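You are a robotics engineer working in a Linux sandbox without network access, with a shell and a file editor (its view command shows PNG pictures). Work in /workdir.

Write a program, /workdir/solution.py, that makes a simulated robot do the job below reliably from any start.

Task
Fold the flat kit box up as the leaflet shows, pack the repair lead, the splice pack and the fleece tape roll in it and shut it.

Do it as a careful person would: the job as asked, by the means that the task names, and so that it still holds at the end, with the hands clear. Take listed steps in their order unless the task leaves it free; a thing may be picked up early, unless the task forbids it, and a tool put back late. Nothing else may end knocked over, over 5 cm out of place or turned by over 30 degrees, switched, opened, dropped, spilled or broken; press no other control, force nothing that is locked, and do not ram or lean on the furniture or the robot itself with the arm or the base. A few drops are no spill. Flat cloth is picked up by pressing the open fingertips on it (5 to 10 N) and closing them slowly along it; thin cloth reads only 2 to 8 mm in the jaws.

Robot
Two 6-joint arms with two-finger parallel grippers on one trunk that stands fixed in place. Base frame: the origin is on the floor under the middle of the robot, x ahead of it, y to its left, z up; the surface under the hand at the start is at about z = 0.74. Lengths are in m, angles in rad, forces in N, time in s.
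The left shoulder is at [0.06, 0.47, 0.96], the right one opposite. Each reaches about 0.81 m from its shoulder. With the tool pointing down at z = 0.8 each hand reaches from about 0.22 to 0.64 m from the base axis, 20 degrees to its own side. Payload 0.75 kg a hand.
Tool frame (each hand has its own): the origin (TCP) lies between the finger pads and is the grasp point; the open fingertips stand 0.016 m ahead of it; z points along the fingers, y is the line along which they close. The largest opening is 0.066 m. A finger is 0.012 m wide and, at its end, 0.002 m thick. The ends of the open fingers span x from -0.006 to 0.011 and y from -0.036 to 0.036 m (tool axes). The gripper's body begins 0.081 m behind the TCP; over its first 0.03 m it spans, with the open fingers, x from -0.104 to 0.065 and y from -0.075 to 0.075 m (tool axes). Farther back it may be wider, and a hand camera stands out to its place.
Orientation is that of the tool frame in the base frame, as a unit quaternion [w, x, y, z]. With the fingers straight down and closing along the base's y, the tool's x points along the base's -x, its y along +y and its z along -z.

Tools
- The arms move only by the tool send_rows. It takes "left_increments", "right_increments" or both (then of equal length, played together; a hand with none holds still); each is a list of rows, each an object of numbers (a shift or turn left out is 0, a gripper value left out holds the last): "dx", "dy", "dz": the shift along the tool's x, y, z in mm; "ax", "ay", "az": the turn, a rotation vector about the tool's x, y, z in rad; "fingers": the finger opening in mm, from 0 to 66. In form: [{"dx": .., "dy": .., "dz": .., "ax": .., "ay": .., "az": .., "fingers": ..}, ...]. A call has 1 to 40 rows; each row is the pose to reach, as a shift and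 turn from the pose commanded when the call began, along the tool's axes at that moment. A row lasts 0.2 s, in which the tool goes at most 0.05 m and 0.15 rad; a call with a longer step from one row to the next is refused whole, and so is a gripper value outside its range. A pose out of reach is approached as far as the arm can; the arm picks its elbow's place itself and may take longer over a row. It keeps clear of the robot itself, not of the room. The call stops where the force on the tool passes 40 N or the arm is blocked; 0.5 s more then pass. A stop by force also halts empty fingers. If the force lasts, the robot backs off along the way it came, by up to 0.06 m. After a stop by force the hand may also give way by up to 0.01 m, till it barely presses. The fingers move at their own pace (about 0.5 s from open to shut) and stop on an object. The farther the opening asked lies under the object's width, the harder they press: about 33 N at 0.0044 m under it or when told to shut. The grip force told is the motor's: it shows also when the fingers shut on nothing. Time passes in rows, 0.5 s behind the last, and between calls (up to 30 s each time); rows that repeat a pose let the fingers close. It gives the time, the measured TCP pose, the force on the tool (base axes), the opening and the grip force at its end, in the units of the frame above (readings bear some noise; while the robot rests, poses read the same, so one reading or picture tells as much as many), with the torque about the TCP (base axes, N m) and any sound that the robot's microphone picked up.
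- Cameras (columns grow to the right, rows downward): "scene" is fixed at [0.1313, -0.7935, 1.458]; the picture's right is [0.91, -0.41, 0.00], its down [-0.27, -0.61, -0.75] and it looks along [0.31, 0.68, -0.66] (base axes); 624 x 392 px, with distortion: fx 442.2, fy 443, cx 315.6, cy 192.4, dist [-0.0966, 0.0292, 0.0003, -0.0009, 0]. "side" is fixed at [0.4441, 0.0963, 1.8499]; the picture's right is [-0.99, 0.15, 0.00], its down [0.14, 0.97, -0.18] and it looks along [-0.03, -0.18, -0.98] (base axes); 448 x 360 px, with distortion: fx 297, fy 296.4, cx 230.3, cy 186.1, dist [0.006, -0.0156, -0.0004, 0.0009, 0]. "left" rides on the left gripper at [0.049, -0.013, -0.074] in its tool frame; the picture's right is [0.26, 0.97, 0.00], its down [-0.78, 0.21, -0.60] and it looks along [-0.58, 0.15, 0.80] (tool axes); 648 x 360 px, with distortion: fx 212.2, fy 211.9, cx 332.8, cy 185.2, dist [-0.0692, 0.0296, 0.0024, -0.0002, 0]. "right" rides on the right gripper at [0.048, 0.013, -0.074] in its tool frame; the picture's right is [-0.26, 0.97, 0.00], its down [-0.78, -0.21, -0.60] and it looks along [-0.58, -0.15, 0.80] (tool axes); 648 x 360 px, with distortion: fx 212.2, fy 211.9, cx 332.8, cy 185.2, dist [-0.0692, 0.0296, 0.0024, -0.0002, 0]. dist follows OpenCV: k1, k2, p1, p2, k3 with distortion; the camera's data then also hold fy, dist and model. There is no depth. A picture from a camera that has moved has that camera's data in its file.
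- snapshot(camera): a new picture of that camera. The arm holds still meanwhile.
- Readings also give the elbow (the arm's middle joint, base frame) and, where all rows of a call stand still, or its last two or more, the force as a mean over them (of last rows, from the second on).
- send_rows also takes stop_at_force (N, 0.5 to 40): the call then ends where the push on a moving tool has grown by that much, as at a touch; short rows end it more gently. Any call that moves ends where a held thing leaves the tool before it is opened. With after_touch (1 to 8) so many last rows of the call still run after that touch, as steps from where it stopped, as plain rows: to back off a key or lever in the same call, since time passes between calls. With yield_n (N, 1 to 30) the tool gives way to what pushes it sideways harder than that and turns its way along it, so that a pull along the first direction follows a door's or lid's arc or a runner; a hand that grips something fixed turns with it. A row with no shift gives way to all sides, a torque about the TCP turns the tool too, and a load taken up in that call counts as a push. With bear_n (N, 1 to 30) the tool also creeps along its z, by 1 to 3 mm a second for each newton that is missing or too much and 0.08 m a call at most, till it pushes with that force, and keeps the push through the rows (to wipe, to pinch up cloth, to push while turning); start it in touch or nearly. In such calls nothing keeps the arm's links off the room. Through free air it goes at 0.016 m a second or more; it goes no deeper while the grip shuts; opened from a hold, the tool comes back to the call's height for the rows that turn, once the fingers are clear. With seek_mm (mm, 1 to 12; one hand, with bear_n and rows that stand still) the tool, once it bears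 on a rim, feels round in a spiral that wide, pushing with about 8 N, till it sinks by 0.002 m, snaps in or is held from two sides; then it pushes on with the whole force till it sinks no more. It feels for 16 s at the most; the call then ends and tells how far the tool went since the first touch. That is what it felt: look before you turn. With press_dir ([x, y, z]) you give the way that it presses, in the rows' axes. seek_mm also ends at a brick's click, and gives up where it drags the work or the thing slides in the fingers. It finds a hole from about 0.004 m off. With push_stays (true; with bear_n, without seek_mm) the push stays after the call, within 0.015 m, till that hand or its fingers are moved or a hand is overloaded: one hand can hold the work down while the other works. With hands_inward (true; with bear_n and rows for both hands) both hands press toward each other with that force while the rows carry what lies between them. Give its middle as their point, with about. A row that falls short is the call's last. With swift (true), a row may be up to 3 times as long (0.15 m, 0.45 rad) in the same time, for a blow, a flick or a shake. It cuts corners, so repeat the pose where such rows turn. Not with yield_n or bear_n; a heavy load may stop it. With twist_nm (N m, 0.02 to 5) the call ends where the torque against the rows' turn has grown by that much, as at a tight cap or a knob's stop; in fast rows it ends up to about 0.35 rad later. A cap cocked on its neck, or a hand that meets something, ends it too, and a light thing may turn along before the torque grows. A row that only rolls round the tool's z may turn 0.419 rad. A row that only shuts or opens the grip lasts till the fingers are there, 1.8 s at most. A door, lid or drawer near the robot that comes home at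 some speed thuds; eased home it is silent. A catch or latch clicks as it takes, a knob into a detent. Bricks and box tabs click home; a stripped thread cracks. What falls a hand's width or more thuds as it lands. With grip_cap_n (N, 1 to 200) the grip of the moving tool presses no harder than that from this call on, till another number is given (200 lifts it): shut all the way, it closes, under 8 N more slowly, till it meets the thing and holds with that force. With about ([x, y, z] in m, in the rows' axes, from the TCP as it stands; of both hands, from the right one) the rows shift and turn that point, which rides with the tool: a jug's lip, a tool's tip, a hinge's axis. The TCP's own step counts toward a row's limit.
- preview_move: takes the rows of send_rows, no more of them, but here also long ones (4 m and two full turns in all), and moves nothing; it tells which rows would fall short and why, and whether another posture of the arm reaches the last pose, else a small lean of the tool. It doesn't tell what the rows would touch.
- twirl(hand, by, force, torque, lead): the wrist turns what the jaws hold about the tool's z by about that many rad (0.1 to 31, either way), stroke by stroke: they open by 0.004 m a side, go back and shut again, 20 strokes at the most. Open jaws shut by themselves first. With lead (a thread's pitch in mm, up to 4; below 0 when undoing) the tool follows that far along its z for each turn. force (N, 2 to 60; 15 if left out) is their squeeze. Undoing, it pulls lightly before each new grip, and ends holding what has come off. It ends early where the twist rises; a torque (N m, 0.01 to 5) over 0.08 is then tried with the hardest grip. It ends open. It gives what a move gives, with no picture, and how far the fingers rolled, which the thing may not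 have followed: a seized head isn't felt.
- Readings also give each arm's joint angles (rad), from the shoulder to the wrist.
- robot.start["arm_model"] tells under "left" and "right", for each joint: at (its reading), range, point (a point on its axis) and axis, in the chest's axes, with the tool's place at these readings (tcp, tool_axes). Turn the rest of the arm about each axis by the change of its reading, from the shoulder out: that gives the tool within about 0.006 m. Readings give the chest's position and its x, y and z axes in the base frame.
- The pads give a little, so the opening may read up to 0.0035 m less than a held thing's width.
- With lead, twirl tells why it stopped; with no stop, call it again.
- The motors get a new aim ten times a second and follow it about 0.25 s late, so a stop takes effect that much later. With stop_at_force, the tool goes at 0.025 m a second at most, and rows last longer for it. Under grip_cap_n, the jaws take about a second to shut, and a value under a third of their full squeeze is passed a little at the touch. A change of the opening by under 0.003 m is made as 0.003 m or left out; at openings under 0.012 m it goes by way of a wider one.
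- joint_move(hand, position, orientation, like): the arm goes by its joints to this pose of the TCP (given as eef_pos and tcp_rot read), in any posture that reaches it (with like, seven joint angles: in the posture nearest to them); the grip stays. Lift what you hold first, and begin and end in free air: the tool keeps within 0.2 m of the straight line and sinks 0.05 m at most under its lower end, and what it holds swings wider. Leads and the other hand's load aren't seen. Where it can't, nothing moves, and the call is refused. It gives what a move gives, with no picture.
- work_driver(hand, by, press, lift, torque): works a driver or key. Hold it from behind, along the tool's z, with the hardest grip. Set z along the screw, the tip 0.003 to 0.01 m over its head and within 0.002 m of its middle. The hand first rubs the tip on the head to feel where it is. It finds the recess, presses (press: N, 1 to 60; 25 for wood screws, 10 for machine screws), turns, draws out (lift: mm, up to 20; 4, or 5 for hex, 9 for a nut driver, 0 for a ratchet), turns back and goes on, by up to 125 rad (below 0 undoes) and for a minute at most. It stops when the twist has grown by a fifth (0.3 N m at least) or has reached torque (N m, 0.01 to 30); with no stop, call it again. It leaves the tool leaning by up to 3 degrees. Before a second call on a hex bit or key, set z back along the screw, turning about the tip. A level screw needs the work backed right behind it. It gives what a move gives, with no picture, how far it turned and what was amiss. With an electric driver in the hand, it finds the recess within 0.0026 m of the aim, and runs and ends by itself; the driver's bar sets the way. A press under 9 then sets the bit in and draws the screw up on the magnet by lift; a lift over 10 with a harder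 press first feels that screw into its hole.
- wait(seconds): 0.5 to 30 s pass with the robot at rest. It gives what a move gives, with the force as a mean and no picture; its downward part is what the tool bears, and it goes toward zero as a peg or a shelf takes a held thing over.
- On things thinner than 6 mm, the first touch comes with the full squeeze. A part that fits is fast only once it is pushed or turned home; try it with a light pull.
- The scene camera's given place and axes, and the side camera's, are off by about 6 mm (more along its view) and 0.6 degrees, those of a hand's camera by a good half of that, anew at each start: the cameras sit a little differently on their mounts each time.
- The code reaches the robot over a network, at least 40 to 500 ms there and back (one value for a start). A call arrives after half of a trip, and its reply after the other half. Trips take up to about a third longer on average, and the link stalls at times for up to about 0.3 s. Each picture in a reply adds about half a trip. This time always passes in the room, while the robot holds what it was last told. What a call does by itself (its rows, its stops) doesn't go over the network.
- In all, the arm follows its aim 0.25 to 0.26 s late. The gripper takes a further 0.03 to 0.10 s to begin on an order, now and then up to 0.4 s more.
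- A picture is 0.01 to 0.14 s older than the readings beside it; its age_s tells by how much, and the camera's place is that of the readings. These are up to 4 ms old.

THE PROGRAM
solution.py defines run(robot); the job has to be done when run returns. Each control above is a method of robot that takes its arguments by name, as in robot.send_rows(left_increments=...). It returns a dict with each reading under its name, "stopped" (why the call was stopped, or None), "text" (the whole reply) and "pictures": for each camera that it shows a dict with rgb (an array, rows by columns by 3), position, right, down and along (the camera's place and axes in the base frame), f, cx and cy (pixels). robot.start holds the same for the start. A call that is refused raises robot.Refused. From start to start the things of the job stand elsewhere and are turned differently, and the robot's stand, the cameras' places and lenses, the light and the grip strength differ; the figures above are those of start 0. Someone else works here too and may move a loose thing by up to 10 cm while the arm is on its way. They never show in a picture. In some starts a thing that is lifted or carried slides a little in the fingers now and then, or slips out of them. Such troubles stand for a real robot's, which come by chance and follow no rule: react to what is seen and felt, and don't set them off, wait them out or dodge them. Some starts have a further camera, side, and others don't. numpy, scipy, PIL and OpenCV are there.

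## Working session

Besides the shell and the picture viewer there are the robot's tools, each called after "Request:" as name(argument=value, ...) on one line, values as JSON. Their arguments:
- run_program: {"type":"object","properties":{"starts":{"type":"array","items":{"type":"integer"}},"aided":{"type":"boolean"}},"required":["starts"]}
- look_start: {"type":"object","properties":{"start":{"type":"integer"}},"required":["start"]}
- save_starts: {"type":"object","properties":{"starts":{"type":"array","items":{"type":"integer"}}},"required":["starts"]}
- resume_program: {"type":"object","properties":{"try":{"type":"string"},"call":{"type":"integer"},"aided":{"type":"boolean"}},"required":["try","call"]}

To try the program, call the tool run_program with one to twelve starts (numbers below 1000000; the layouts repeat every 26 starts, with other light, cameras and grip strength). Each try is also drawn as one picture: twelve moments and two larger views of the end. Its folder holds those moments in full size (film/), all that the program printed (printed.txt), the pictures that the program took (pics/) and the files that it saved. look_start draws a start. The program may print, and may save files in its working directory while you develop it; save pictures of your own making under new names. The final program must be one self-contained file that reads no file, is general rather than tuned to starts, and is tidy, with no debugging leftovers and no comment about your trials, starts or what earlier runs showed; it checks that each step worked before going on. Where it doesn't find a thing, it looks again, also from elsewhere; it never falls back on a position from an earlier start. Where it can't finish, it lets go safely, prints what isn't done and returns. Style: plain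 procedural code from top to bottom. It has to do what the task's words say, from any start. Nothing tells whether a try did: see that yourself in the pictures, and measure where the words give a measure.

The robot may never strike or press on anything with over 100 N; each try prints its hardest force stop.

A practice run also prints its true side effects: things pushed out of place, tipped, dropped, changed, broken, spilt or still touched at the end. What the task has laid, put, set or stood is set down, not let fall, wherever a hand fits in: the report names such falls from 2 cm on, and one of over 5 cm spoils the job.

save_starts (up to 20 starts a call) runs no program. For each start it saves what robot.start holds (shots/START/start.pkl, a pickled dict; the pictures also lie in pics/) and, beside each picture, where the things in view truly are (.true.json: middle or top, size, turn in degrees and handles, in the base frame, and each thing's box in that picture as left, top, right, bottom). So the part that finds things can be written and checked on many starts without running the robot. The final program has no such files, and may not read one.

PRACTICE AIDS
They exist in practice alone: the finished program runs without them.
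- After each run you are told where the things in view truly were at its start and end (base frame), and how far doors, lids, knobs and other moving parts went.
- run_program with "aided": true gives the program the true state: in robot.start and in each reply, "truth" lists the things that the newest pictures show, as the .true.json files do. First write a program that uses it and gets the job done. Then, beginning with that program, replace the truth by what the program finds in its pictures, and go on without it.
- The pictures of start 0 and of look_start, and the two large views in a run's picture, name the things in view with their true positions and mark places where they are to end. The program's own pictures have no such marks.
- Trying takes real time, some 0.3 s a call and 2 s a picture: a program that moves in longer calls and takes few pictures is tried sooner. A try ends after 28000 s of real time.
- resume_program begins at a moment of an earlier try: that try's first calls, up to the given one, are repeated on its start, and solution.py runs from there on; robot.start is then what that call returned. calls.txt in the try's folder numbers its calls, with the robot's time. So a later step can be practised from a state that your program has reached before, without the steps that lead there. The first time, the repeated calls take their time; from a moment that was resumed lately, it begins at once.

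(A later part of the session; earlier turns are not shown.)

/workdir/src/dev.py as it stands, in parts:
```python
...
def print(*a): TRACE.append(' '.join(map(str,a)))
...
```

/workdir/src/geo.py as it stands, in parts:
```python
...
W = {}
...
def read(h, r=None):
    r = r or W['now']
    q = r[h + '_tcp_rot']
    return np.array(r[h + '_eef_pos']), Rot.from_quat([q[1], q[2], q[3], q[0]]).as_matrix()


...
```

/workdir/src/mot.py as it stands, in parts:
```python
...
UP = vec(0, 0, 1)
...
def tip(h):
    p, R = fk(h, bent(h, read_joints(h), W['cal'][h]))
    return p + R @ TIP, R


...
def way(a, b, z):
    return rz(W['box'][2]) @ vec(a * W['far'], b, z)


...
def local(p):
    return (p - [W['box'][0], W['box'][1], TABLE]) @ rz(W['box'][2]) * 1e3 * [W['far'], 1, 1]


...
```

```bash
cd /workdir; cat > an_p.py <<'E'
import pickle,sys
for f in ('geo','cal','mot','trk'): exec(open('src/%s.py'%f).read())
L=pickle.load(open(sys.argv[1]+'/log.pkl','rb')); h=sys.argv[2]; lo,hi=map(int,sys.argv[3].split('-')); o=[float(x) for x in sys.argv[4].split(',')]
for e in L:
    if e[0]=='snap': W.update(e[7])
    if e[0]=='state': W.update(e[2])
    if e[0]=='move' and lo<=e[4]<=hi:
        W['now']=r=e[2]; p,R=tip(h); out=way(*o,0); y=R[:,1]*np.sign(R[:,1]@out); w=r[h+'_grip_width']; F=np.array(r[h+'_wrist_force'])
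        print(e[4],'in',local(p-y*w/2).round(1),'out',local(p+y*w/2).round(1),'tilt %.1f w%.1f g%.0f'%(np.degrees(np.arcsin(y[2])),w*1e3,r[h+'_grasp_force']),'Fout %.0f Fz %.0f |F| %.0f M %.2f'%(F@out,F[2],np.linalg.norm(F),np.array(r[h+'_moment'])@np.cross(out,UP)))
E
python3 an_p.py runs/053_start0 left 87-108 -1,0;  python3 an_p.py runs/053_start0 left 117-128 -1,0; python3 an_p.py runs/053_start17 left 153-165 1,0
```

```text
87 in [-89.6 -51.6  18.8] out [-155.3  -52.    19.7] tilt 0.7 w65.7 g0 Fout -2 Fz 5 |F| 6 M 0.14
88 in [-91.3 -50.1  11.1] out [-157.   -50.4   12.4] tilt 1.2 w65.7 g0 Fout 7 Fz 4 |F| 13 M 0.11
89 in [-88.2 -48.9   3.4] out [-153.9  -48.8    4.1] tilt 0.6 w65.7 g0 Fout 6 Fz 4 |F| 10 M 0.26
90 in [-88.2 -48.8   3.5] out [-153.6  -49.2    4. ] tilt 0.4 w65.4 g0 Fout -3 Fz 24 |F| 25 M -0.59
91 in [-88.5 -49.2   3. ] out [-154.2  -49.5    2. ] tilt -0.8 w65.7 g0 Fout -8 Fz 9 |F| 19 M -0.22
92 in [-88.1 -49.3   3.2] out [-153.8  -49.7    1.5] tilt -1.5 w65.7 g0 Fout -8 Fz 9 |F| 18 M -0.28
93 in [-88.3 -49.3   3.1] out [-153.9  -49.8    0.6] tilt -2.2 w65.7 g0 Fout -7 Fz 8 |F| 17 M -0.24
94 in [-88.6 -50.    2.6] out [-154.2  -50.6    0.1] tilt -2.2 w65.7 g1 Fout -7 Fz 9 |F| 17 M -0.29
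95 in [-88.1 -49.7   2.9] out [-153.7  -50.2   -0.3] tilt -2.7 w65.7 g1 Fout -7 Fz 9 |F| 17 M -0.31
96 in [-88.9 -50.2   2.5] out [-154.5  -50.7   -0.7] tilt -2.8 w65.7 g1 Fout -6 Fz 7 |F| 14 M -0.21
97 in [-88.8 -49.8   2.7] out [-154.4  -50.4   -1.1] tilt -3.4 w65.7 g1 Fout -7 Fz 9 |F| 18 M -0.27
98 in [-88.6 -49.9   2.8] out [-154.1  -50.6   -1.2] tilt -3.4 w65.7 g0 Fout -7 Fz 8 |F| 16 M -0.25
99 in [-88.3 -50.1   2.8] out [-153.9  -50.8   -1.7] tilt -4.0 w65.7 g1 Fout -8 Fz 9 |F| 18 M -0.28
100 in [-88.1 -49.6   3.1] out [-153.5  -50.2   -2.1] tilt -4.5 w65.7 g1 Fout -8 Fz 7 |F| 18 M -0.28
101 in [-88.  -50.1   2.8] out [-153.5  -50.7   -2.6] tilt -4.7 w65.7 g1 Fout -5 Fz 6 |F| 12 M -0.25
102 in [-87.9 -50.1   2.8] out [-153.7  -50.7   -2.6] tilt -4.7 w66.0 g1 Fout -6 Fz 7 |F| 13 M -0.27
103 in [-88.4 -50.6   2.6] out [-153.8  -50.9   -3.3] tilt -5.1 w65.7 g0 Fout -5 Fz 7 |F| 14 M -0.18
104 in [-90.2 -50.8   2.8] out [-150.1  -51.1   -2.6] tilt -5.1 w60.1 g13 Fout 4 Fz 19 |F| 20 M -0.48
105 in [-96.8 -49.9   4.3] out [-137.6  -50.2   19.1] tilt 19.9 w43.4 g0 Fout 8 Fz 21 |F| 24 M -0.19
106 in [-97.2 -49.7   4.6] out [-116.9  -49.5   21.1] tilt 40.0 w25.7 g0 Fout 18 Fz 18 |F| 29 M -0.30
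107 in [-84.1 -47.2   4.3] out [-140.3  -47.2   38.3] tilt 31.1 w65.7 g0 Fout -17 Fz 1 |F| 22 M 0.01
108 in [-89.  -49.4  49.1] out [-144.7  -49.    84. ] tilt 32.0 w65.7 g0 Fout 1 Fz -8 |F| 9 M -0.18
117 in [-90.2 -51.7   3.8] out [-155.6  -52.     5. ] tilt 1.0 w65.4 g0 Fout 1 Fz 27 |F| 27 M -0.76
118 in [-90.7 -52.3   2.9] out [-156.1  -52.5    2.4] tilt -0.4 w65.4 g0 Fout -6 Fz 8 |F| 15 M -0.14
119 in [-90.8 -52.1   3.3] out [-156.2  -52.4    2.4] tilt -0.8 w65.4 g0 Fout -7 Fz 9 |F| 16 M -0.21
120 in [-90.4 -51.6   3.5] out [-156.1  -52.     1.9] tilt -1.4 w65.7 g0 Fout -6 Fz 8 |F| 14 M -0.07
121 in [-90.6 -52.1   2.7] out [-156.3  -52.6    0.7] tilt -1.8 w65.7 g0 Fout -6 Fz 8 |F| 16 M -0.21
122 in [-90.1 -51.5   3.3] out [-155.8  -52.     0.6] tilt -2.3 w65.7 g0 Fout -6 Fz 8 |F| 16 M -0.22
123 in [-90.8 -52.9   2.6] out [-156.4  -53.1   -0.3] tilt -2.6 w65.7 g0 Fout -6 Fz 8 |F| 16 M 0.44
124 in [-92.8 -52.9   2.6] out [-149.2  -53.6    0.1] tilt -2.5 w56.4 g12 Fout 9 Fz 21 |F| 24 M -0.83
125 in [-97.3 -51.5   3.8] out [-141.9  -52.    20.7] tilt 20.7 w47.7 g11 Fout 12 Fz 24 |F| 29 M -0.60
126 in [-95.1 -47.    4.6] out [-128.3  -47.3   33. ] tilt 40.5 w43.7 g14 Fout 18 Fz 21 |F| 31 M -0.63
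127 in [-86.9 -47.3   4.2] out [-142.7  -47.4   38.9] tilt 31.9 w65.7 g0 Fout -16 Fz 0 |F| 22 M 0.02
128 in [-90.6 -48.9  50.5] out [-146.2  -48.7   86. ] tilt 32.6 w66.0 g0 Fout 3 Fz -7 |F| 8 M -0.20
153 in [ 86.8 -59.9  17.1] out [152.7 -59.7  17.8] tilt 0.6 w65.9 g0 Fout -11 Fz 5 |F| 14 M -0.25
154 in [ 89.7 -60.9  10.8] out [155.6 -60.6  11.8] tilt 0.9 w65.9 g0 Fout -17 Fz 4 |F| 21 M -0.22
155 in [ 91.8 -62.    3.8] out [157.7 -62.1   5.2] tilt 1.2 w65.9 g0 Fout -11 Fz 5 |F| 15 M -0.34
156 in [ 92.3 -62.3   2.8] out [157.1 -62.8   3.9] tilt 1.0 w64.9 g0 Fout 21 Fz 20 |F| 33 M -0.87
157 in [ 91.7 -62.4   3.8] out [157.  -63.1   2.9] tilt -0.8 w65.3 g0 Fout -10 Fz 19 |F| 22 M -0.25
158 in [ 91.9 -63.2   2.7] out [157.2 -64.2   1.2] tilt -1.3 w65.3 g0 Fout -10 Fz 20 |F| 24 M -0.32
159 in [ 92.2 -62.4   3.9] out [157.5 -63.4   2.3] tilt -1.5 w65.3 g0 Fout -10 Fz 20 |F| 23 M -0.33
160 in [ 91.5 -62.9   2.8] out [156.7 -64.1   0.5] tilt -2.0 w65.3 g0 Fout -9 Fz 19 |F| 22 M -0.26
161 in [ 91.5 -63.9   3. ] out [157.1 -64.6   0.3] tilt -2.4 w65.7 g0 Fout -15 Fz 20 |F| 27 M 0.69
162 in [ 93.4 -63.1   3.7] out [149.4 -63.6   1.8] tilt -2.0 w56.1 g13 Fout 6 Fz 12 |F| 13 M -0.38
163 in [ 96.5 -66.5   4.2] out [133.5 -66.5  17.4] tilt 19.6 w39.3 g0 Fout 14 Fz 8 |F| 21 M -0.35
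164 in [ 87.1 -60.6   4.5] out [150.4 -60.7  22.1] tilt 15.5 w65.7 g1 Fout -15 Fz 12 |F| 22 M -0.13
165 in [ 89.4 -62.3  59.7] out [152.4 -62.4  77.5] tilt 15.7 w65.5 g0 Fout 0 Fz -7 |F| 7 M 0.17
```

```bash
cd /workdir && wc -l src/*.py | tail -50 && cat b.sh
```

```text
   183 src/cal.py
    89 src/dev.py
    16 src/e1.py
    10 src/e10.py
    13 src/e11.py
    10 src/e12.py
    13 src/e13.py
    13 src/e14.py
    10 src/e15.py
    22 src/e16.py
    25 src/e17.py
    22 src/e18.py
    11 src/e19.py
    28 src/e2.py
    23 src/e20.py
    15 src/e21.py
    25 src/e22.py
     7 src/e23.py
     6 src/e24.py
     5 src/e25.py
     5 src/e26.py
     9 src/e27.py
     5 src/e28.py
    26 src/e29.py
    15 src/e3.py
    10 src/e30.py
    23 src/e4.py
    28 src/e5.py
    35 src/e6.py
    28 src/e7.py
     9 src/e8.py
    15 src/e9.py
   335 src/fold.py
   243 src/fold_old.py
   251 src/fold_sweep.py
   111 src/geo.py
   125 src/job.py
    71 src/lib0.py
    99 src/lid.py
    99 src/lid_v1.py
   183 src/mot.py
    76 src/mot0.py
   249 src/pack.py
   106 src/see.py
   180 src/trk.py
    44 src/vis0.py
  2926 total
#!/bin/bash
cd /workdir; cat src/geo.py src/cal.py src/mot.py src/trk.py src/see.py src/fold.py src/lid.py src/pack.py src/job.py src/dev.py > solution.py
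if [ -f "$1" ]; then cat "$1" >> solution.py; else printf 'def main():\n    %s\n' "$1" >> solution.py; fi; python3 -m py_compile solution.py
```

```bash
cd /workdir && cat src/fold.py
```

```text
def felt(h):
    return np.array(W['now'][h + '_wrist_force']), np.array(W['now'][h + '_moment']), W['now'][h + '_grasp_force']


def opening(h):
    return W['now'][h + '_grip_width'] * 1e3


def pause(seconds):
    W['now'] = W['robot'].wait(seconds=seconds)
    note_wait()


def end_of(h):
    """-1 for the hand at the box's front, +1 for the hand at its lid."""
    return -1 if h == W['front'] else 1


def other(h):
    return HANDS[h == HANDS[0]]


def rise(hands, height=90):
    routes = {h: [above(W['aim'][h], max(0, height - local(W['aim'][h][0])[2]))] for h in hands}
    follow(routes, 0.04, push={h: np.zeros(3) for h in hands})
    for h in hands:
        learn_lag(h)


def travel(goals, height=110):
    """Lifts the hands, carries them across and lowers them to their goals."""
    routes = {}
    for h, goal in goals.items():
        routes[h] = [above(pose, max(0, height - local(pose[0])[2])) for pose in (W['aim'][h], goal)] + [goal]
    return follow(routes, 0.045, 0.14, push={h: np.zeros(3) for h in goals})


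def lookout(h, b=0, apart=150):
    """A pose from which the hand's camera sees the box around b, and that leaves the other hand room there."""
    s = end_of(h)
    p, R = at(0, b + s * apart, 150), tool(0, -s * 15, s * 90)
    return p - unit(p - SHOULDER[h]) * [1.2, 1.2, 0] * max(0, stretch(h, p - R @ TIP, R) - 0.57), R, 66


def refit(pics, ranges):
    fit_box(pics, (), (20, 12, 7), ranges)
    for name, (low, high) in ranges.items():
        find_fold(pics, name, low, high)
    return fit_box(pics, ranges, (6, 4, 3))


def look(hands, ranges={}):
    """Refits the box to new pictures; ranges gives the creases that have moved and the angles between which they lie."""
    pics, before = [snap(h) for h in hands], (W['box'], dict(W['fold']))
    quality = refit(pics, ranges)
    if quality < 0.45:
        near = W['box'], W['fold']
        W['box'], W['fold'] = before
        seek_box(pics + [snap('scene')])
        again = refit(pics, ranges)
        note_fit(again, ranges)
        if again < quality + 0.05:
            W['box'], W['fold'] = near
        quality = max(quality, again)
    note_fit(quality, ranges)
    return quality


def survey(ranges={}, b=0):
    travel({h: lookout(h, b) for h in HANDS})
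    return look(HANDS, ranges)


FOLDING, LIFTING, PACKING = 0.05, 0.12, 0.0


def station(offset):
    """The box's pose square in front of the robot, so far toward the hand at its front."""
    return vec(0.40, -offset * SIGN[W['front']], np.round(W['box'][2] / np.pi) * np.pi)


def slide_box(front_rows=(-170, -20), lid_rows=(190, 330), half_width=70):
    """Slides the blank to its station under both hands' fingertips."""
    start, goal = W['box'].copy(), station(W['station'])
    spots = {}
    for h in HANDS:
        rows = np.linspace(*(front_rows if h == W['front'] else lid_rows), 8)
        grid = np.array([(x, y, 3) for x in np.linspace(-half_width, half_width, 8) for y in rows]) / 1e3
        off = [np.linalg.norm((placed(box, grid)[:, :2] - [0.38, -0.2 * SIGN[h]]) * [2, 1], axis=1) for box in (start, goal)]
        spots[h] = grid[np.max(off, 0).argmin()]
    poses = {h: [(placed(box, spots[h]), rz(box[2] - start[2]) @ tool(0, 0, 90 * end_of(h)), 20)
                 for box in np.linspace(start, goal, 8)] for h in HANDS}
    travel({h: above(poses[h][0], 30) for h in HANDS})
    land({h: poses[h][0] for h in HANDS}, (16, 8))
    follow({h: poses[h][:1] for h in HANDS}, push={h: -UP * 9 for h in HANDS})
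    offsets = {h: miss_by(h) for h in HANDS}
    follow({h: poses[h][1:] for h in HANDS}, step=0.015)
    follow({h: [(poses[h][-1][0] + (offsets[h] - miss_by(h)) * [1, 1, 0], None, None)] for h in HANDS}, step=0.005)
    rise(HANDS)
    W['box'] = goal


def keep_station(side=0):
    """Slides the blank back where it has crept too far for work on that side."""
    for attempt in range(3):
        if np.abs((W['box'] - station(W['station']) + [0.015 * side, 0, 0]) / [0.012 + 0.013 * abs(side), 0.02, 0.07]).max() < 1:
            return
        slide_box((-40, -20), (240, 260), 10)
        survey()


def jaws(crease, tilt, width, inset):
    """The pose with one fingertip on the card behind a crease, and the other toward its flap, raised by tilt degrees."""
    out, upright = way(*crease['out'], 0), tool(*crease['tool'])
    R = rv(np.cross(out, UP) * np.radians(tilt)) @ upright
    return by_finger(at(*crease['place'], 3 + 5 * abs(upright[2, 0])) - out * inset / 1e3, R, -out, width)


def feel_bench(h, crease, width, inset):
    """With the inner finger bearing on the card, tilts the hand till the outer one touches the bench."""
    axis, moments = np.cross(way(*crease['out'], 0), UP), []
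    for tilt in np.r_[-0.5, -1, np.arange(-1.5, -5.1, -0.33)]:
        move(h, *jaws(crease, tilt, width, inset))
        moments.append(felt(h)[1] @ axis)
        if len(moments) > 2 and moments[-1] > np.median(moments[1:-1]) + 0.25:
            break
    note('bench %.1f' % tilt, h)
    return tilt


def bracing(h, a, b):
    p = at(a, b, 5)
    return p, leaning(h, p, homeward(unit(p - SHOULDER[h])), 22), 6


def prise(h, name):
    """Clamps a flat flap between its edge and a fingertip that bears on the card behind its crease, and rocks it up."""
    crease, start = CREASES[name], np.radians(max(W['fold'][name], 0))
    length = crease['length']
    inset = 60 - length * np.cos(start)
    travel({h: above(jaws(crease, 1, 66, inset), 60), other(h): above(bracing(other(h), *crease['brace']), 60)}, 90)
    land({h: jaws(crease, 1, 66, inset), other(h): bracing(other(h), *crease['brace'])})
    bear(other(h), -UP * 20)
    bear(h, -UP * 20)
    first, slack = feel_bench(h, crease, 66, inset), 0
    for tilts in ([first] * 7, np.r_[np.linspace(first, 2, 4), np.linspace(4, 20, 8)], np.linspace(23, 40, 7)):
        widths = inset * np.cos(np.radians(tilts)) + np.sqrt(length ** 2 - (inset * np.sin(np.radians(tilts))) ** 2) + slack
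        follow({h: [(*jaws(crease, tilt, width, inset)[:2], width - 14) for tilt, width in zip(tilts, widths)]},
               push={h: -UP * (20 if tilts[0] < 20 else 14)}, grip_cap_n=W.get('cap', 15))
        slack += opening(h) - widths[-1] - 1
        note('prise %.0f %.1f' % (tilts[-1], slack), h)
        if slack < -inset - 9:
            break
    follow({h: [jaws(crease, tilts[-1] * 0.8, width, inset) for width in np.linspace(opening(h), 66, 4)]}, push={h: -UP * 7})
    rise(HANDS, 70)


def press_home(h, normal, within=0.001):
    """Raises the push along a normal until the fingertips have got where they were sent."""
    for attempt in range(3):
        short = -miss_by(h) @ normal
        if short < within:
            return
        q = read_joints(h)
        give = (jacobian(h, q)[:3] @ strain(h, q, normal)) @ normal
        bear(h, W['push'][h] + normal * min(0.9 * short / give, 4))


def sweep(h, name, top):
    """Takes a raised flap's edge with the inside of one finger, and carries it over to the angle top."""
    crease, start = CREASES[name], W['fold'][name]
    out, length, (a, b) = way(*crease['out'], 0), crease['length'], crease['sweep']
    R = tool(*crease['lean'])

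    def pose(angle, r, lower=0):
        c, s = np.cos(np.radians(angle)), np.sin(np.radians(angle))
        return by_finger(at(a, b, max(1.5 + r * s - 1.5 * c - lower, 0.5) + 5 * abs(R[2, 0])) + out * (r * c + 1.5 * s) / 1e3, R, out, 66)

    def normal(angle):
        return UP * np.cos(np.radians(angle)) - out * np.sin(np.radians(angle))
    first = pose(start, length, 15)
    clear = (first[0] + out * (0.008 + start / 1e4), R, 66)
    travel({h: above(clear, 45)}, 80)
    land({h: clear}, (20, 9))
    if start < 55:
        follow({h: [first]}, step=0.004, push={h: -out * 8})
        follow({h: [pose(t, length, 12) for t in np.arange(start, 55, 6)]}, step=0.008, push={h: UP * 2 - out * 8})
        note('lift %s' % peek(other(h)), h)
    for low, high in ((55, 80), (80, 110), (110, 140), (140, 180)):
        angles = np.linspace(low, min(high, top), 5)[1:]
        if low < top and start < high:
            follow({h: [pose(t, length - 12) for t in angles]}, step=0.008, push={h: normal(angles.mean()) * 4})
    press_home(h, normal(top))
    note('top %s' % peek(other(h)), h)
    pause(10)
    back = [pose(t, length - 12) for t in np.arange(top - 15, top * 0.6 - 25, -15)]
    follow({h: back + [(back[-1][0] + out * 0.012, R, 66)]}, push={h: np.zeros(3)})
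    rise([h], 70)


def crease_up(h, name, top, enough):
    """Bends a flap far over, so that it springs back to the angle wanted."""
    crease = CREASES[name]
    for attempt in range(10):
        if W['fold'][name] > enough:
            return True
        keep_station(crease['out'][0])
        if W['fold'][name] < 11:
            prise(h, name)
            most = 36
        else:
            travel({h: lookout(h, crease['hold'], 230)})
            hold_down(other(h), 0, crease['hold'], 20)
            sweep(h, name, top)
            travel({h: lookout(h, crease['hold'], 230)}, 70)
            most = 110
        survey({name: (0, most)}, crease['view'])
    return False


def hold_down(h, a, b, force=18):
    """Presses the card onto the bench with both fingertips, leaning away from the other hand."""
    pose = at(a, b, 5.5), tool(0, -end_of(h) * 35, end_of(h) * 90), 60
    travel({h: above(pose, 60)})
    land({h: pose}, (16, 8))
    bear(h, -UP * force)


def fold_ear(h, s, top=140):
    """Sweeps an ear inward with the tip of the outer finger, low down so that the side wall stays as it is."""
    e = end_of(h)
    R = tool(0, -e * 35, e * 90)

    def pose(angle, z=13):
        t = np.radians(angle)
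        return by_finger(at(s * (103 - 46 * np.sin(t) + 2 * np.cos(t)), e * (102 + 46 * np.cos(t) + 2 * np.sin(t)), z), R, way(s, 0, 0), 66)
    travel({h: pose(-25, 70)}, 80)
    land({h: pose(-25)}, (20, 10))
    follow({h: [pose(k) for k in np.arange(0, top + 1, 10)]}, step=0.01)
    pause(10)
    follow({h: [pose(k) for k in np.arange(top - 20, 40, -20)] + [pose(40), pose(40, 70)]}, step=0.02)
    note('ear %s' % peek(h), h)


def right_side(h, s):
    """Nudges a side wall upright again."""
    e = end_of(h)

    def pose(a, z):
        return by_finger(at(s * a, e * 40, z), tool(0, -e * 30, e * 90), way(s, 0, 0), 66)
    travel({h: pose(126, 70)}, 80)
    land({h: pose(126, 30)}, (15,))
    follow({h: [pose(101, 30), pose(101, 30)]}, step=0.008, push={h: way(-s * 8, 0, 0)})
    note('side %s' % peek(h), h)
    follow({h: [pose(124, 30), pose(124, 70)]}, push={h: np.zeros(3)})


def grip_wall(h, s, b):
    """Takes a raised side wall between the fingers."""
    pose = at(s * 103, b, 24), tool(0, -end_of(h) * 30, end_of(h) * 90), 36
    travel({h: above(pose, 50)})
    land({h: pose}, (20, 8))
    follow({h: [(pose[0], None, 0)] * 4}, grip_cap_n=200)
    note('wall', h)
    return 1 < opening(h) < 5


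def roll_point(front, bend, r):
    """Where (b, z) the inner wall's outer face lies r mm from its crease, with the front wall and the roll at these angles."""
    t = np.radians([front, front + min(bend, 90), front + bend])
    return vec(-101.5, 1.5) + vec(-np.cos(t) @ [48, 6.7, r] - 1.5 * np.sin(t[2]), np.sin(t) @ [48, 6.7, r] - 1.5 * np.cos(t[2]))


def pusher(point, lean, width, a=0):
    """The pose that puts the tip of the finger toward the lid at (b, z), the hand leaning to the front."""
    return by_finger(at(a, *point), tool(0, lean, 180), way(0, 1, 0), width)


def raise_front(h):
    holder = other(h)
    travel({h: pusher((-222, 60), 36, 0, -10)}, 90)
    land({h: pusher((-218, 5), 36, 0, -10)}, (20, 10))
    grip_wall(holder, -1, 45)
    held = W['aim'][holder]
    follow({holder: [above(held, 42)]}, step=0.008)
    note('tilt %s' % peek(h), h)
    move(h, *pusher((-194, 5), 36, 0, -10), step=0.005)
    note('under %s' % peek(h), h)
    follow({h: [pusher((-192, 18), 40, 0, -10)], holder: [held]}, step=0.004, push={holder: -UP * 8})
    note('down %s' % peek(holder), h)
    for front in (25, 35, 45, 55, 65):
        move(h, *pusher(roll_point(front, 0, 45.5) + [6, -14], 42, 0), step=0.008)
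        note('raise %s' % peek(holder), h)
    for front, r in ((76, 30), (84, 24), (91, 24)):
        move(h, *pusher(roll_point(front, 0, r), 42, 0), step=0.008, push={h: way(0, 3, 0)})
        note('raise %s' % peek(holder), h)


def roll_front(h):
    for bend, r, force in [(15, 24, 7), (30, 24, 8), (45, 24, 8), (60, 28, 8), (75, 32, 8), (90, 35, 8), (105, 36, 8), (120, 36, 8), (135, 35, 8), (150, 34, 6)]:
        point, t = roll_point(91, bend, r), np.radians(min(bend, 100))
        lean = np.clip(np.degrees(np.arctan2(point[1] - 41, point[0] + 103)), -8, 42)
        width = (point[0] + 103) * np.cos(np.radians(lean)) + (point[1] - (41 if lean > -8 else 50)) * np.sin(np.radians(lean))
        width += max(0, 75 - bend) / 4
        p, R, _ = pusher(point, lean, width)
        follow({h: [(p, R, max(0, width - max(0, bend - 80) / 25))]}, step=0.004, push={h: way(0, max(force * np.cos(t), 6), -force * np.sin(t))}, grip_cap_n=200)
        note('roll %d %.0f %s' % (bend, width, peek(other(h))), h)


def lock_front(h):
    """Pinches the inner wall against the front wall and rocks it, so that its tabs ride over the floor and into their slots."""
    def pose(z, width, lean=0):
        return by_finger(at(0, -97, z), tool(0, lean, 180), way(0, -1, 0), width)
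    W['clicks'] = 0
    follow({h: [pose(20, 33, -4), pose(9, 36)]}, step=0.004, push={h: way(0, 3, 0)})
    for width in (28, 22, 16, 10, 0):
        follow({h: [(*pose(9, max(width, 10))[:2], width)] * 3}, step=0.004)
        note('close %d %s' % (width, peek(other(h))), h)
    for lean in (4, 8, 12, 6, 2, -2, -6, -10) * 2:
        if W['clicks'] >= 2:
            break
        follow({h: [(*pose(9, max(opening(h) - 3, 8), lean)[:2], 0)] * 3}, step=0.004)
        note('lean %d %s' % (lean, peek(other(h))), h)
    follow({h: [(*pose(9, 8)[:2], 0)]}, step=0.004)
    return W['clicks'] >= 2


CREASES = {
    'near side': dict(out=(-1, 0), length=48.4, place=(-101.5, -30), tool=(0, 0, -90), brace=(60, -25), sweep=(-101.5, -50), lean=(7, 28, -90), hold=-5, view=0),
    'far side': dict(out=(1, 0), length=48.4, place=(101.5, -60), tool=(0, 8, -90), brace=(-55, -55), sweep=(101.5, -50), lean=(-7, 28, -90), hold=-5, view=0),
    'near wing': dict(out=(-1, 0), length=40.3, place=(-97, 230), tool=(0, 0, 90), brace=(60, 225), sweep=(-97, 250), lean=(7, -28, 90), hold=200, view=190),
    'far wing': dict(out=(1, 0), length=40.3, place=(97, 260), tool=(0, 0, 90), brace=(-55, 250), sweep=(97, 250), lean=(-7, -28, 90), hold=200, view=190),
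    'flap': dict(out=(0, 1), length=42, place=(0, 342.7), tool=(0, 0, 180), brace=(0, 180), sweep=(0, 342.7), lean=(0, -18, 180), hold=225, view=240)}
```

```bash
cd /workdir && cat src/geo.py src/mot.py
```

```text
import pickle, time
import re
import cv2
import numpy as np
from scipy import ndimage as ndi
from scipy.spatial.transform import Rotation as Rot

HANDS = ('left', 'right')
SIGN = {'left': -1.0, 'right': 1.0}
SHOULDER = {'left': np.array([0.06, 0.47, 0.96]), 'right': np.array([0.06, -0.47, 0.96])}
TABLE = 0.74
CARD = 0.003
W = {}
LOG = []
np.set_printoptions(suppress=True, linewidth=200, precision=2)


def vec(*a):
    return np.array(a, float)


def unit(v):
    return np.asarray(v, float) / np.linalg.norm(v)


def rv(v):
    return cv2.Rodrigues(np.asarray(v, float))[0]


def rx(a):
    return rv([a, 0, 0])


def ry(a):
    return rv([0, a, 0])


def rz(a):
    return rv([0, 0, a])


def rotvec(R):
    return Rot.from_matrix(R).as_rotvec()


def fk(h, q):
    s = SIGN[h]
    upper = rz(s * q[0]) @ ry(q[1])
    fore = upper @ ry(q[2])
    wrist = fore @ rz(s * q[3]) @ ry(q[4])
    return SHOULDER[h] + upper @ [0.06, 0, 0.3] + fore[:, 2] * 0.3 + wrist[:, 2] * 0.1997, wrist @ rz(s * q[5])


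def ik(h, p, R):
    s = SIGN[h]
    w = p - R[:, 2] * 0.1997 - SHOULDER[h]
    upper, knee = np.hypot(0.06, 0.3), np.arctan2(0.06, 0.3)
    heading = np.arctan2(w[1], w[0])
    bend = np.arccos(np.clip((w @ w - upper ** 2 - 0.09) / (0.6 * upper), -1, 1))
    lean = np.arctan2(np.hypot(w[0], w[1]), w[2]) - np.arctan2(0.3 * np.sin(bend), upper + 0.3 * np.cos(bend))
    M = (rz(heading) @ ry(lean + bend)).T @ R
    return vec(s * heading, lean - knee, bend + knee, s * np.arctan2(M[1, 2], M[0, 2]),
               np.arccos(np.clip(M[2, 2], -1, 1)), s * np.arctan2(M[2, 1], -M[2, 0]))


def stretch(h, p, R):
    return np.linalg.norm(p - R[:, 2] * 0.1997 - SHOULDER[h])


def read(h, r=None):
    r = r or W['now']
    q = r[h + '_tcp_rot']
    return np.array(r[h + '_eef_pos']), Rot.from_quat([q[1], q[2], q[3], q[0]]).as_matrix()


def read_joints(h, r=None):
    return np.array((r or W['now'])[h + '_joint angles'])[[0, 1, 3, 4, 5, 6]]


def project(pic, q):
    z = np.maximum(q[..., 2], 1e-3)
    x, y = q[..., 0] / z, q[..., 1] / z
    k1, k2, p1, p2, k3 = pic['dist']
    r2 = np.minimum(x * x + y * y, 6)
    g = 1 + r2 * (k1 + r2 * (k2 + r2 * k3))
    return np.stack([pic['f'] * (x * g + 2 * p1 * x * y + p2 * (r2 + 2 * x * x)) + pic['cx'],
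                     pic['fy'] * (y * g + p1 * (r2 + 2 * y * y) + 2 * p2 * x * y) + pic['cy']], -1)


def unproject(pic, uv):
    K = np.array([[pic['f'], 0, pic['cx']], [0, pic['fy'], pic['cy']], [0, 0, 1]])
    xy = cv2.undistortPointsIter(np.reshape(uv, (-1, 1, 2)).astype(float), K, np.array(pic['dist'], float),
                                 None, None, (3, 30, 1e-9)).reshape(-1, 2)
    return np.c_[xy, np.ones(len(xy))]


def in_view(pic, q, uv, border=3):
    rows, cols = pic['rgb'].shape[:2]
    return ((q[..., 2] > 0.02) & (np.hypot(q[..., 0], q[..., 1]) < 2.3 * q[..., 2]) & (uv[..., 0] > border)
            & (uv[..., 0] < cols - 1 - border) & (uv[..., 1] > border) & (uv[..., 1] < rows - 1 - border))


def sample(image, uv):
    uv = uv.astype(np.float32)
    return cv2.remap(image, uv[..., 0], uv[..., 1], cv2.INTER_LINEAR, borderMode=cv2.BORDER_REPLICATE)


def jacobian(h, q):
    p, R = fk(h, q)
    moved = [fk(h, q + e * 1e-5) for e in np.eye(6)]
    return np.array([np.r_[p1 - p, rotvec(R1 @ R.T)] for p1, R1 in moved]).T * 1e5
TIP = vec(0.0035, 0, 0.016)
LAG = np.array([[4, 28, 10, 4, 6, 4], [-4, -12, -10, -4, -4, -4]]) / 1e3
UP = vec(0, 0, 1)
STIFFNESS = vec(200, 260, 280, 100, 100, 20)


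def aim(z, x):
    z = unit(z)
    y = unit(np.cross(z, x))
    return np.c_[np.cross(y, z), y, z]


def send(paths, **options):
    """Plays the hands' poses; a stop because card gave way between the fingers only interrupts them."""
    count = max(len(path) for path in paths.values())
    paths = {h: path + path[-1:] * (count - len(path)) for h, path in paths.items()}
    while any(paths.values()):
        args = {}
        for h, path in paths.items():
            p0, R0 = W['cmd'][h]
            rows = [np.r_[R0.T @ (p - p0) * 1e3, rotvec(R0.T @ R), np.clip(fingers, 0, 66)] for p, R, fingers in path[:40]]
            args[h + '_increments'] = [dict(zip(('dx', 'dy', 'dz', 'ax', 'ay', 'az', 'fingers'), map(float, row))) for row in rows]
            W['cmd'][h] = path[:40][-1][:2]
        r = W['now'] = W['robot'].send_rows(**args, **options)
        note_move(r, options)
        W['clicks'] += r['text'].count('click')
        if not r['stopped'] and 'out of reach' not in r['text']:
            paths = {h: path[40:] for h, path in paths.items()}
            continue
        W['cmd'].update({h: read(h) for h in paths})
        gave = re.search(r'row (\d+).*left the tool', r['stopped'] or '')
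        if not gave or W['load']:
            for h in paths:
                W['push'][h], W['aim'][h] = np.zeros(3), (*tip(h), W['aim'][h][2])
            return False
        for h, path in paths.items():
            rest = path[min(int(gave[1]), len(path) - 1):]
            paths[h] = [blend((*read(h), rest[0][2]), rest[0], t) for t in (0.35, 0.7)] + rest
    return True


def tip(h):
    p, R = fk(h, bent(h, read_joints(h), W['cal'][h]))
    return p + R @ TIP, R


def motor_joints(h, p, R):
    q = ik(h, p - R @ TIP, R)
    return 2 * q - bent(h, q - W['cal'][h][:6], W['cal'][h]) - W['cal'][h][:6]


def blend(a, b, t):
    return a[0] + (b[0] - a[0]) * t, rv(rotvec(b[1] @ a[1].T) * t) @ a[1], a[2] + (b[2] - a[2]) * t


def between(a, b, step, turn):
    n = int(max(np.linalg.norm(b[0] - a[0]) / step, np.linalg.norm(rotvec(b[1] @ a[1].T)) / turn)) + 1
    return [blend(a, b, t) for t in np.arange(1, n + 1) / n]


def strain(h, q, force):
    """How far each joint's aim must lead for the fingertips to exert this force."""
    return jacobian(h, q).T @ np.r_[force, np.cross(fk(h, q)[1] @ TIP, force)] / STIFFNESS if force.any() else 0


def follow(routes, step=0.025, turn=0.1, push=None, **options):
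    """Moves the fingertips through poses (place, axes, opening in mm), leading each joint by its friction."""
    paths, before = {}, {h: read_joints(h) for h in routes}
    for h, route in routes.items():
        path, last, sent = [], W['aim'][h], (*W['cmd'][h], W['aim'][h][2])
        q0 = motor_joints(h, *last[:2])
        q0 = q0 + strain(h, q0, W['push'][h])
        W['push'][h] = (push or {}).get(h, W['push'][h])
        for goal in route:
            goal = (goal[0], last[1] if goal[1] is None else goal[1], last[2] if goal[2] is None else goal[2])
            for p, R, fingers in between(last, goal, step, turn):
                q = motor_joints(h, p, R)
                q = q + strain(h, q, W['push'][h])
                way = W['way'][h] = np.clip(W['way'][h] + (q - q0) / 0.002, -1, 1)
                lag = W['lag'][h]
                pose = (*fk(h, q - (lag[0] * (1 - way) + lag[1] * (1 + way)) / 2), fingers)
                path += between(sent, pose, 0.048, 0.145)
                q0, sent = q, pose
            last = goal
        paths[h], W['aim'][h] = path, last
    done = send(paths, **options)
    W['moved'] = {h: read_joints(h) - before[h] for h in routes}
    return done


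def learn_lag(h):
    """In free air, learns how far each joint trails its command; what friction can't explain is a command that was reset."""
    lag, way = W['lag'][h], W['way'][h]
    seen = read_joints(h) - ik(h, *W['cmd'][h])
    sliding = (np.abs(way) > 0.99) & (W['moved'].get(h, 0) * way > 0.002)
    likely = np.clip(seen, np.where(sliding & (way < 0), LAG[0], LAG[1]) - 0.014, np.where(sliding & (way > 0), LAG[1], LAG[0]) + 0.014)
    if np.abs(seen - likely).max() > 0.012:
        note('resync %s' % ((seen - likely) * 1e3).round(), h)
    W['cmd'][h] = fk(h, read_joints(h) - likely)
    for j in range(6):
        side = int(way[j] > 0)
        if sliding[j] or (likely[j] - lag[side, j]) * way[j] < 0:
            lag[side, j] += 0.8 * (likely[j] - lag[side, j])


def miss_by(h):
    return tip(h)[0] - W['aim'][h][0]


def correct(h):
    """Makes the next move take up what the hand has missed in free air."""
    learn_lag(h)
    short = motor_joints(h, *W['aim'][h][:2]) - read_joints(h)
    W['way'][h] = np.where(np.abs(short) > 0.0015, np.sign(short), W['way'][h])


def move(h, p, R=None, fingers=None, **options):
    return follow({h: [(p, R, fingers)]}, **options)


def above(pose, mm):
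    return (pose[0] + UP * mm / 1e3, *pose[1:])


def land(goals, heights=(26, 16, 8)):
    """Lowers the hands onto their goals in steps that each correct the last."""
    for height in heights:
        follow({h: [above(goal, height)] for h, goal in goals.items()})
        for h in goals:
            correct(h)
    return follow({h: [goal] for h, goal in goals.items()}, step=0.005)


def snap(name):
    r = W['robot'].snapshot(camera=name)
    note_snap(name, r)
    return prepare(r['pictures'][name], name, W['now'])


def begin(robot):
    W['robot'], W['now'] = robot, robot.start
    W['cal'] = {n: np.zeros(14 if n in HANDS else 6) for n in dict.fromkeys((*HANDS, *robot.start.get('pictures', ())))}
    W['cmd'] = {h: read(h) for h in HANDS}
    W['aim'] = {h: (*tip(h), W['now'][h + '_grip_width'] * 1e3) for h in HANDS}
    W['push'] = {h: np.zeros(3) for h in HANDS}
    W['way'] = {h: np.zeros(6) for h in HANDS}
    W['lag'] = {h: LAG.copy() for h in HANDS}
    W['moved'], W['things'], W['clicks'], W['station'] = {}, {}, 0, FOLDING
    W['fold'], W['load'] = dict.fromkeys(NAMES[1:], 0.0), None


def take_sides():
    lid_way = rz(W['box'][2])[:, 1]
    W['far'] = 1.0 if rz(W['box'][2])[0, 0] > 0 else -1.0
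    return ('left', 'right') if lid_way[1] < 0 else ('right', 'left')


def way(a, b, z):
    return rz(W['box'][2]) @ vec(a * W['far'], b, z)


def at(a, b, z):
    """A place in mm from the middle of the box floor: a away from the robot, b toward the lid, z over the bench."""
    return way(a, b, z) / 1e3 + [W['box'][0], W['box'][1], TABLE]


def local(p):
    return (p - [W['box'][0], W['box'][1], TABLE]) @ rz(W['box'][2]) * 1e3 * [W['far'], 1, 1]


def tool(lean_a, lean_b, side):
    """Tool axes whose fingers point down, leaning by degrees toward +a and +b, the camera at bearing side (0: +a, 90: +b)."""
    t = np.radians([lean_a, lean_b, side])
    return aim(way(np.tan(t[0]), np.tan(t[1]), -1), way(np.cos(t[2]), np.sin(t[2]), 0))


def by_finger(p, R, toward, opening):
    """The pose that puts the tip of the finger on the side toward at p."""
    return p - R[:, 1] * np.sign(R[:, 1] @ toward) * opening / 2e3, R, opening


def bear(h, force):
    return follow({h: [W['aim'][h]]}, push={h: np.array(force, float)})
```

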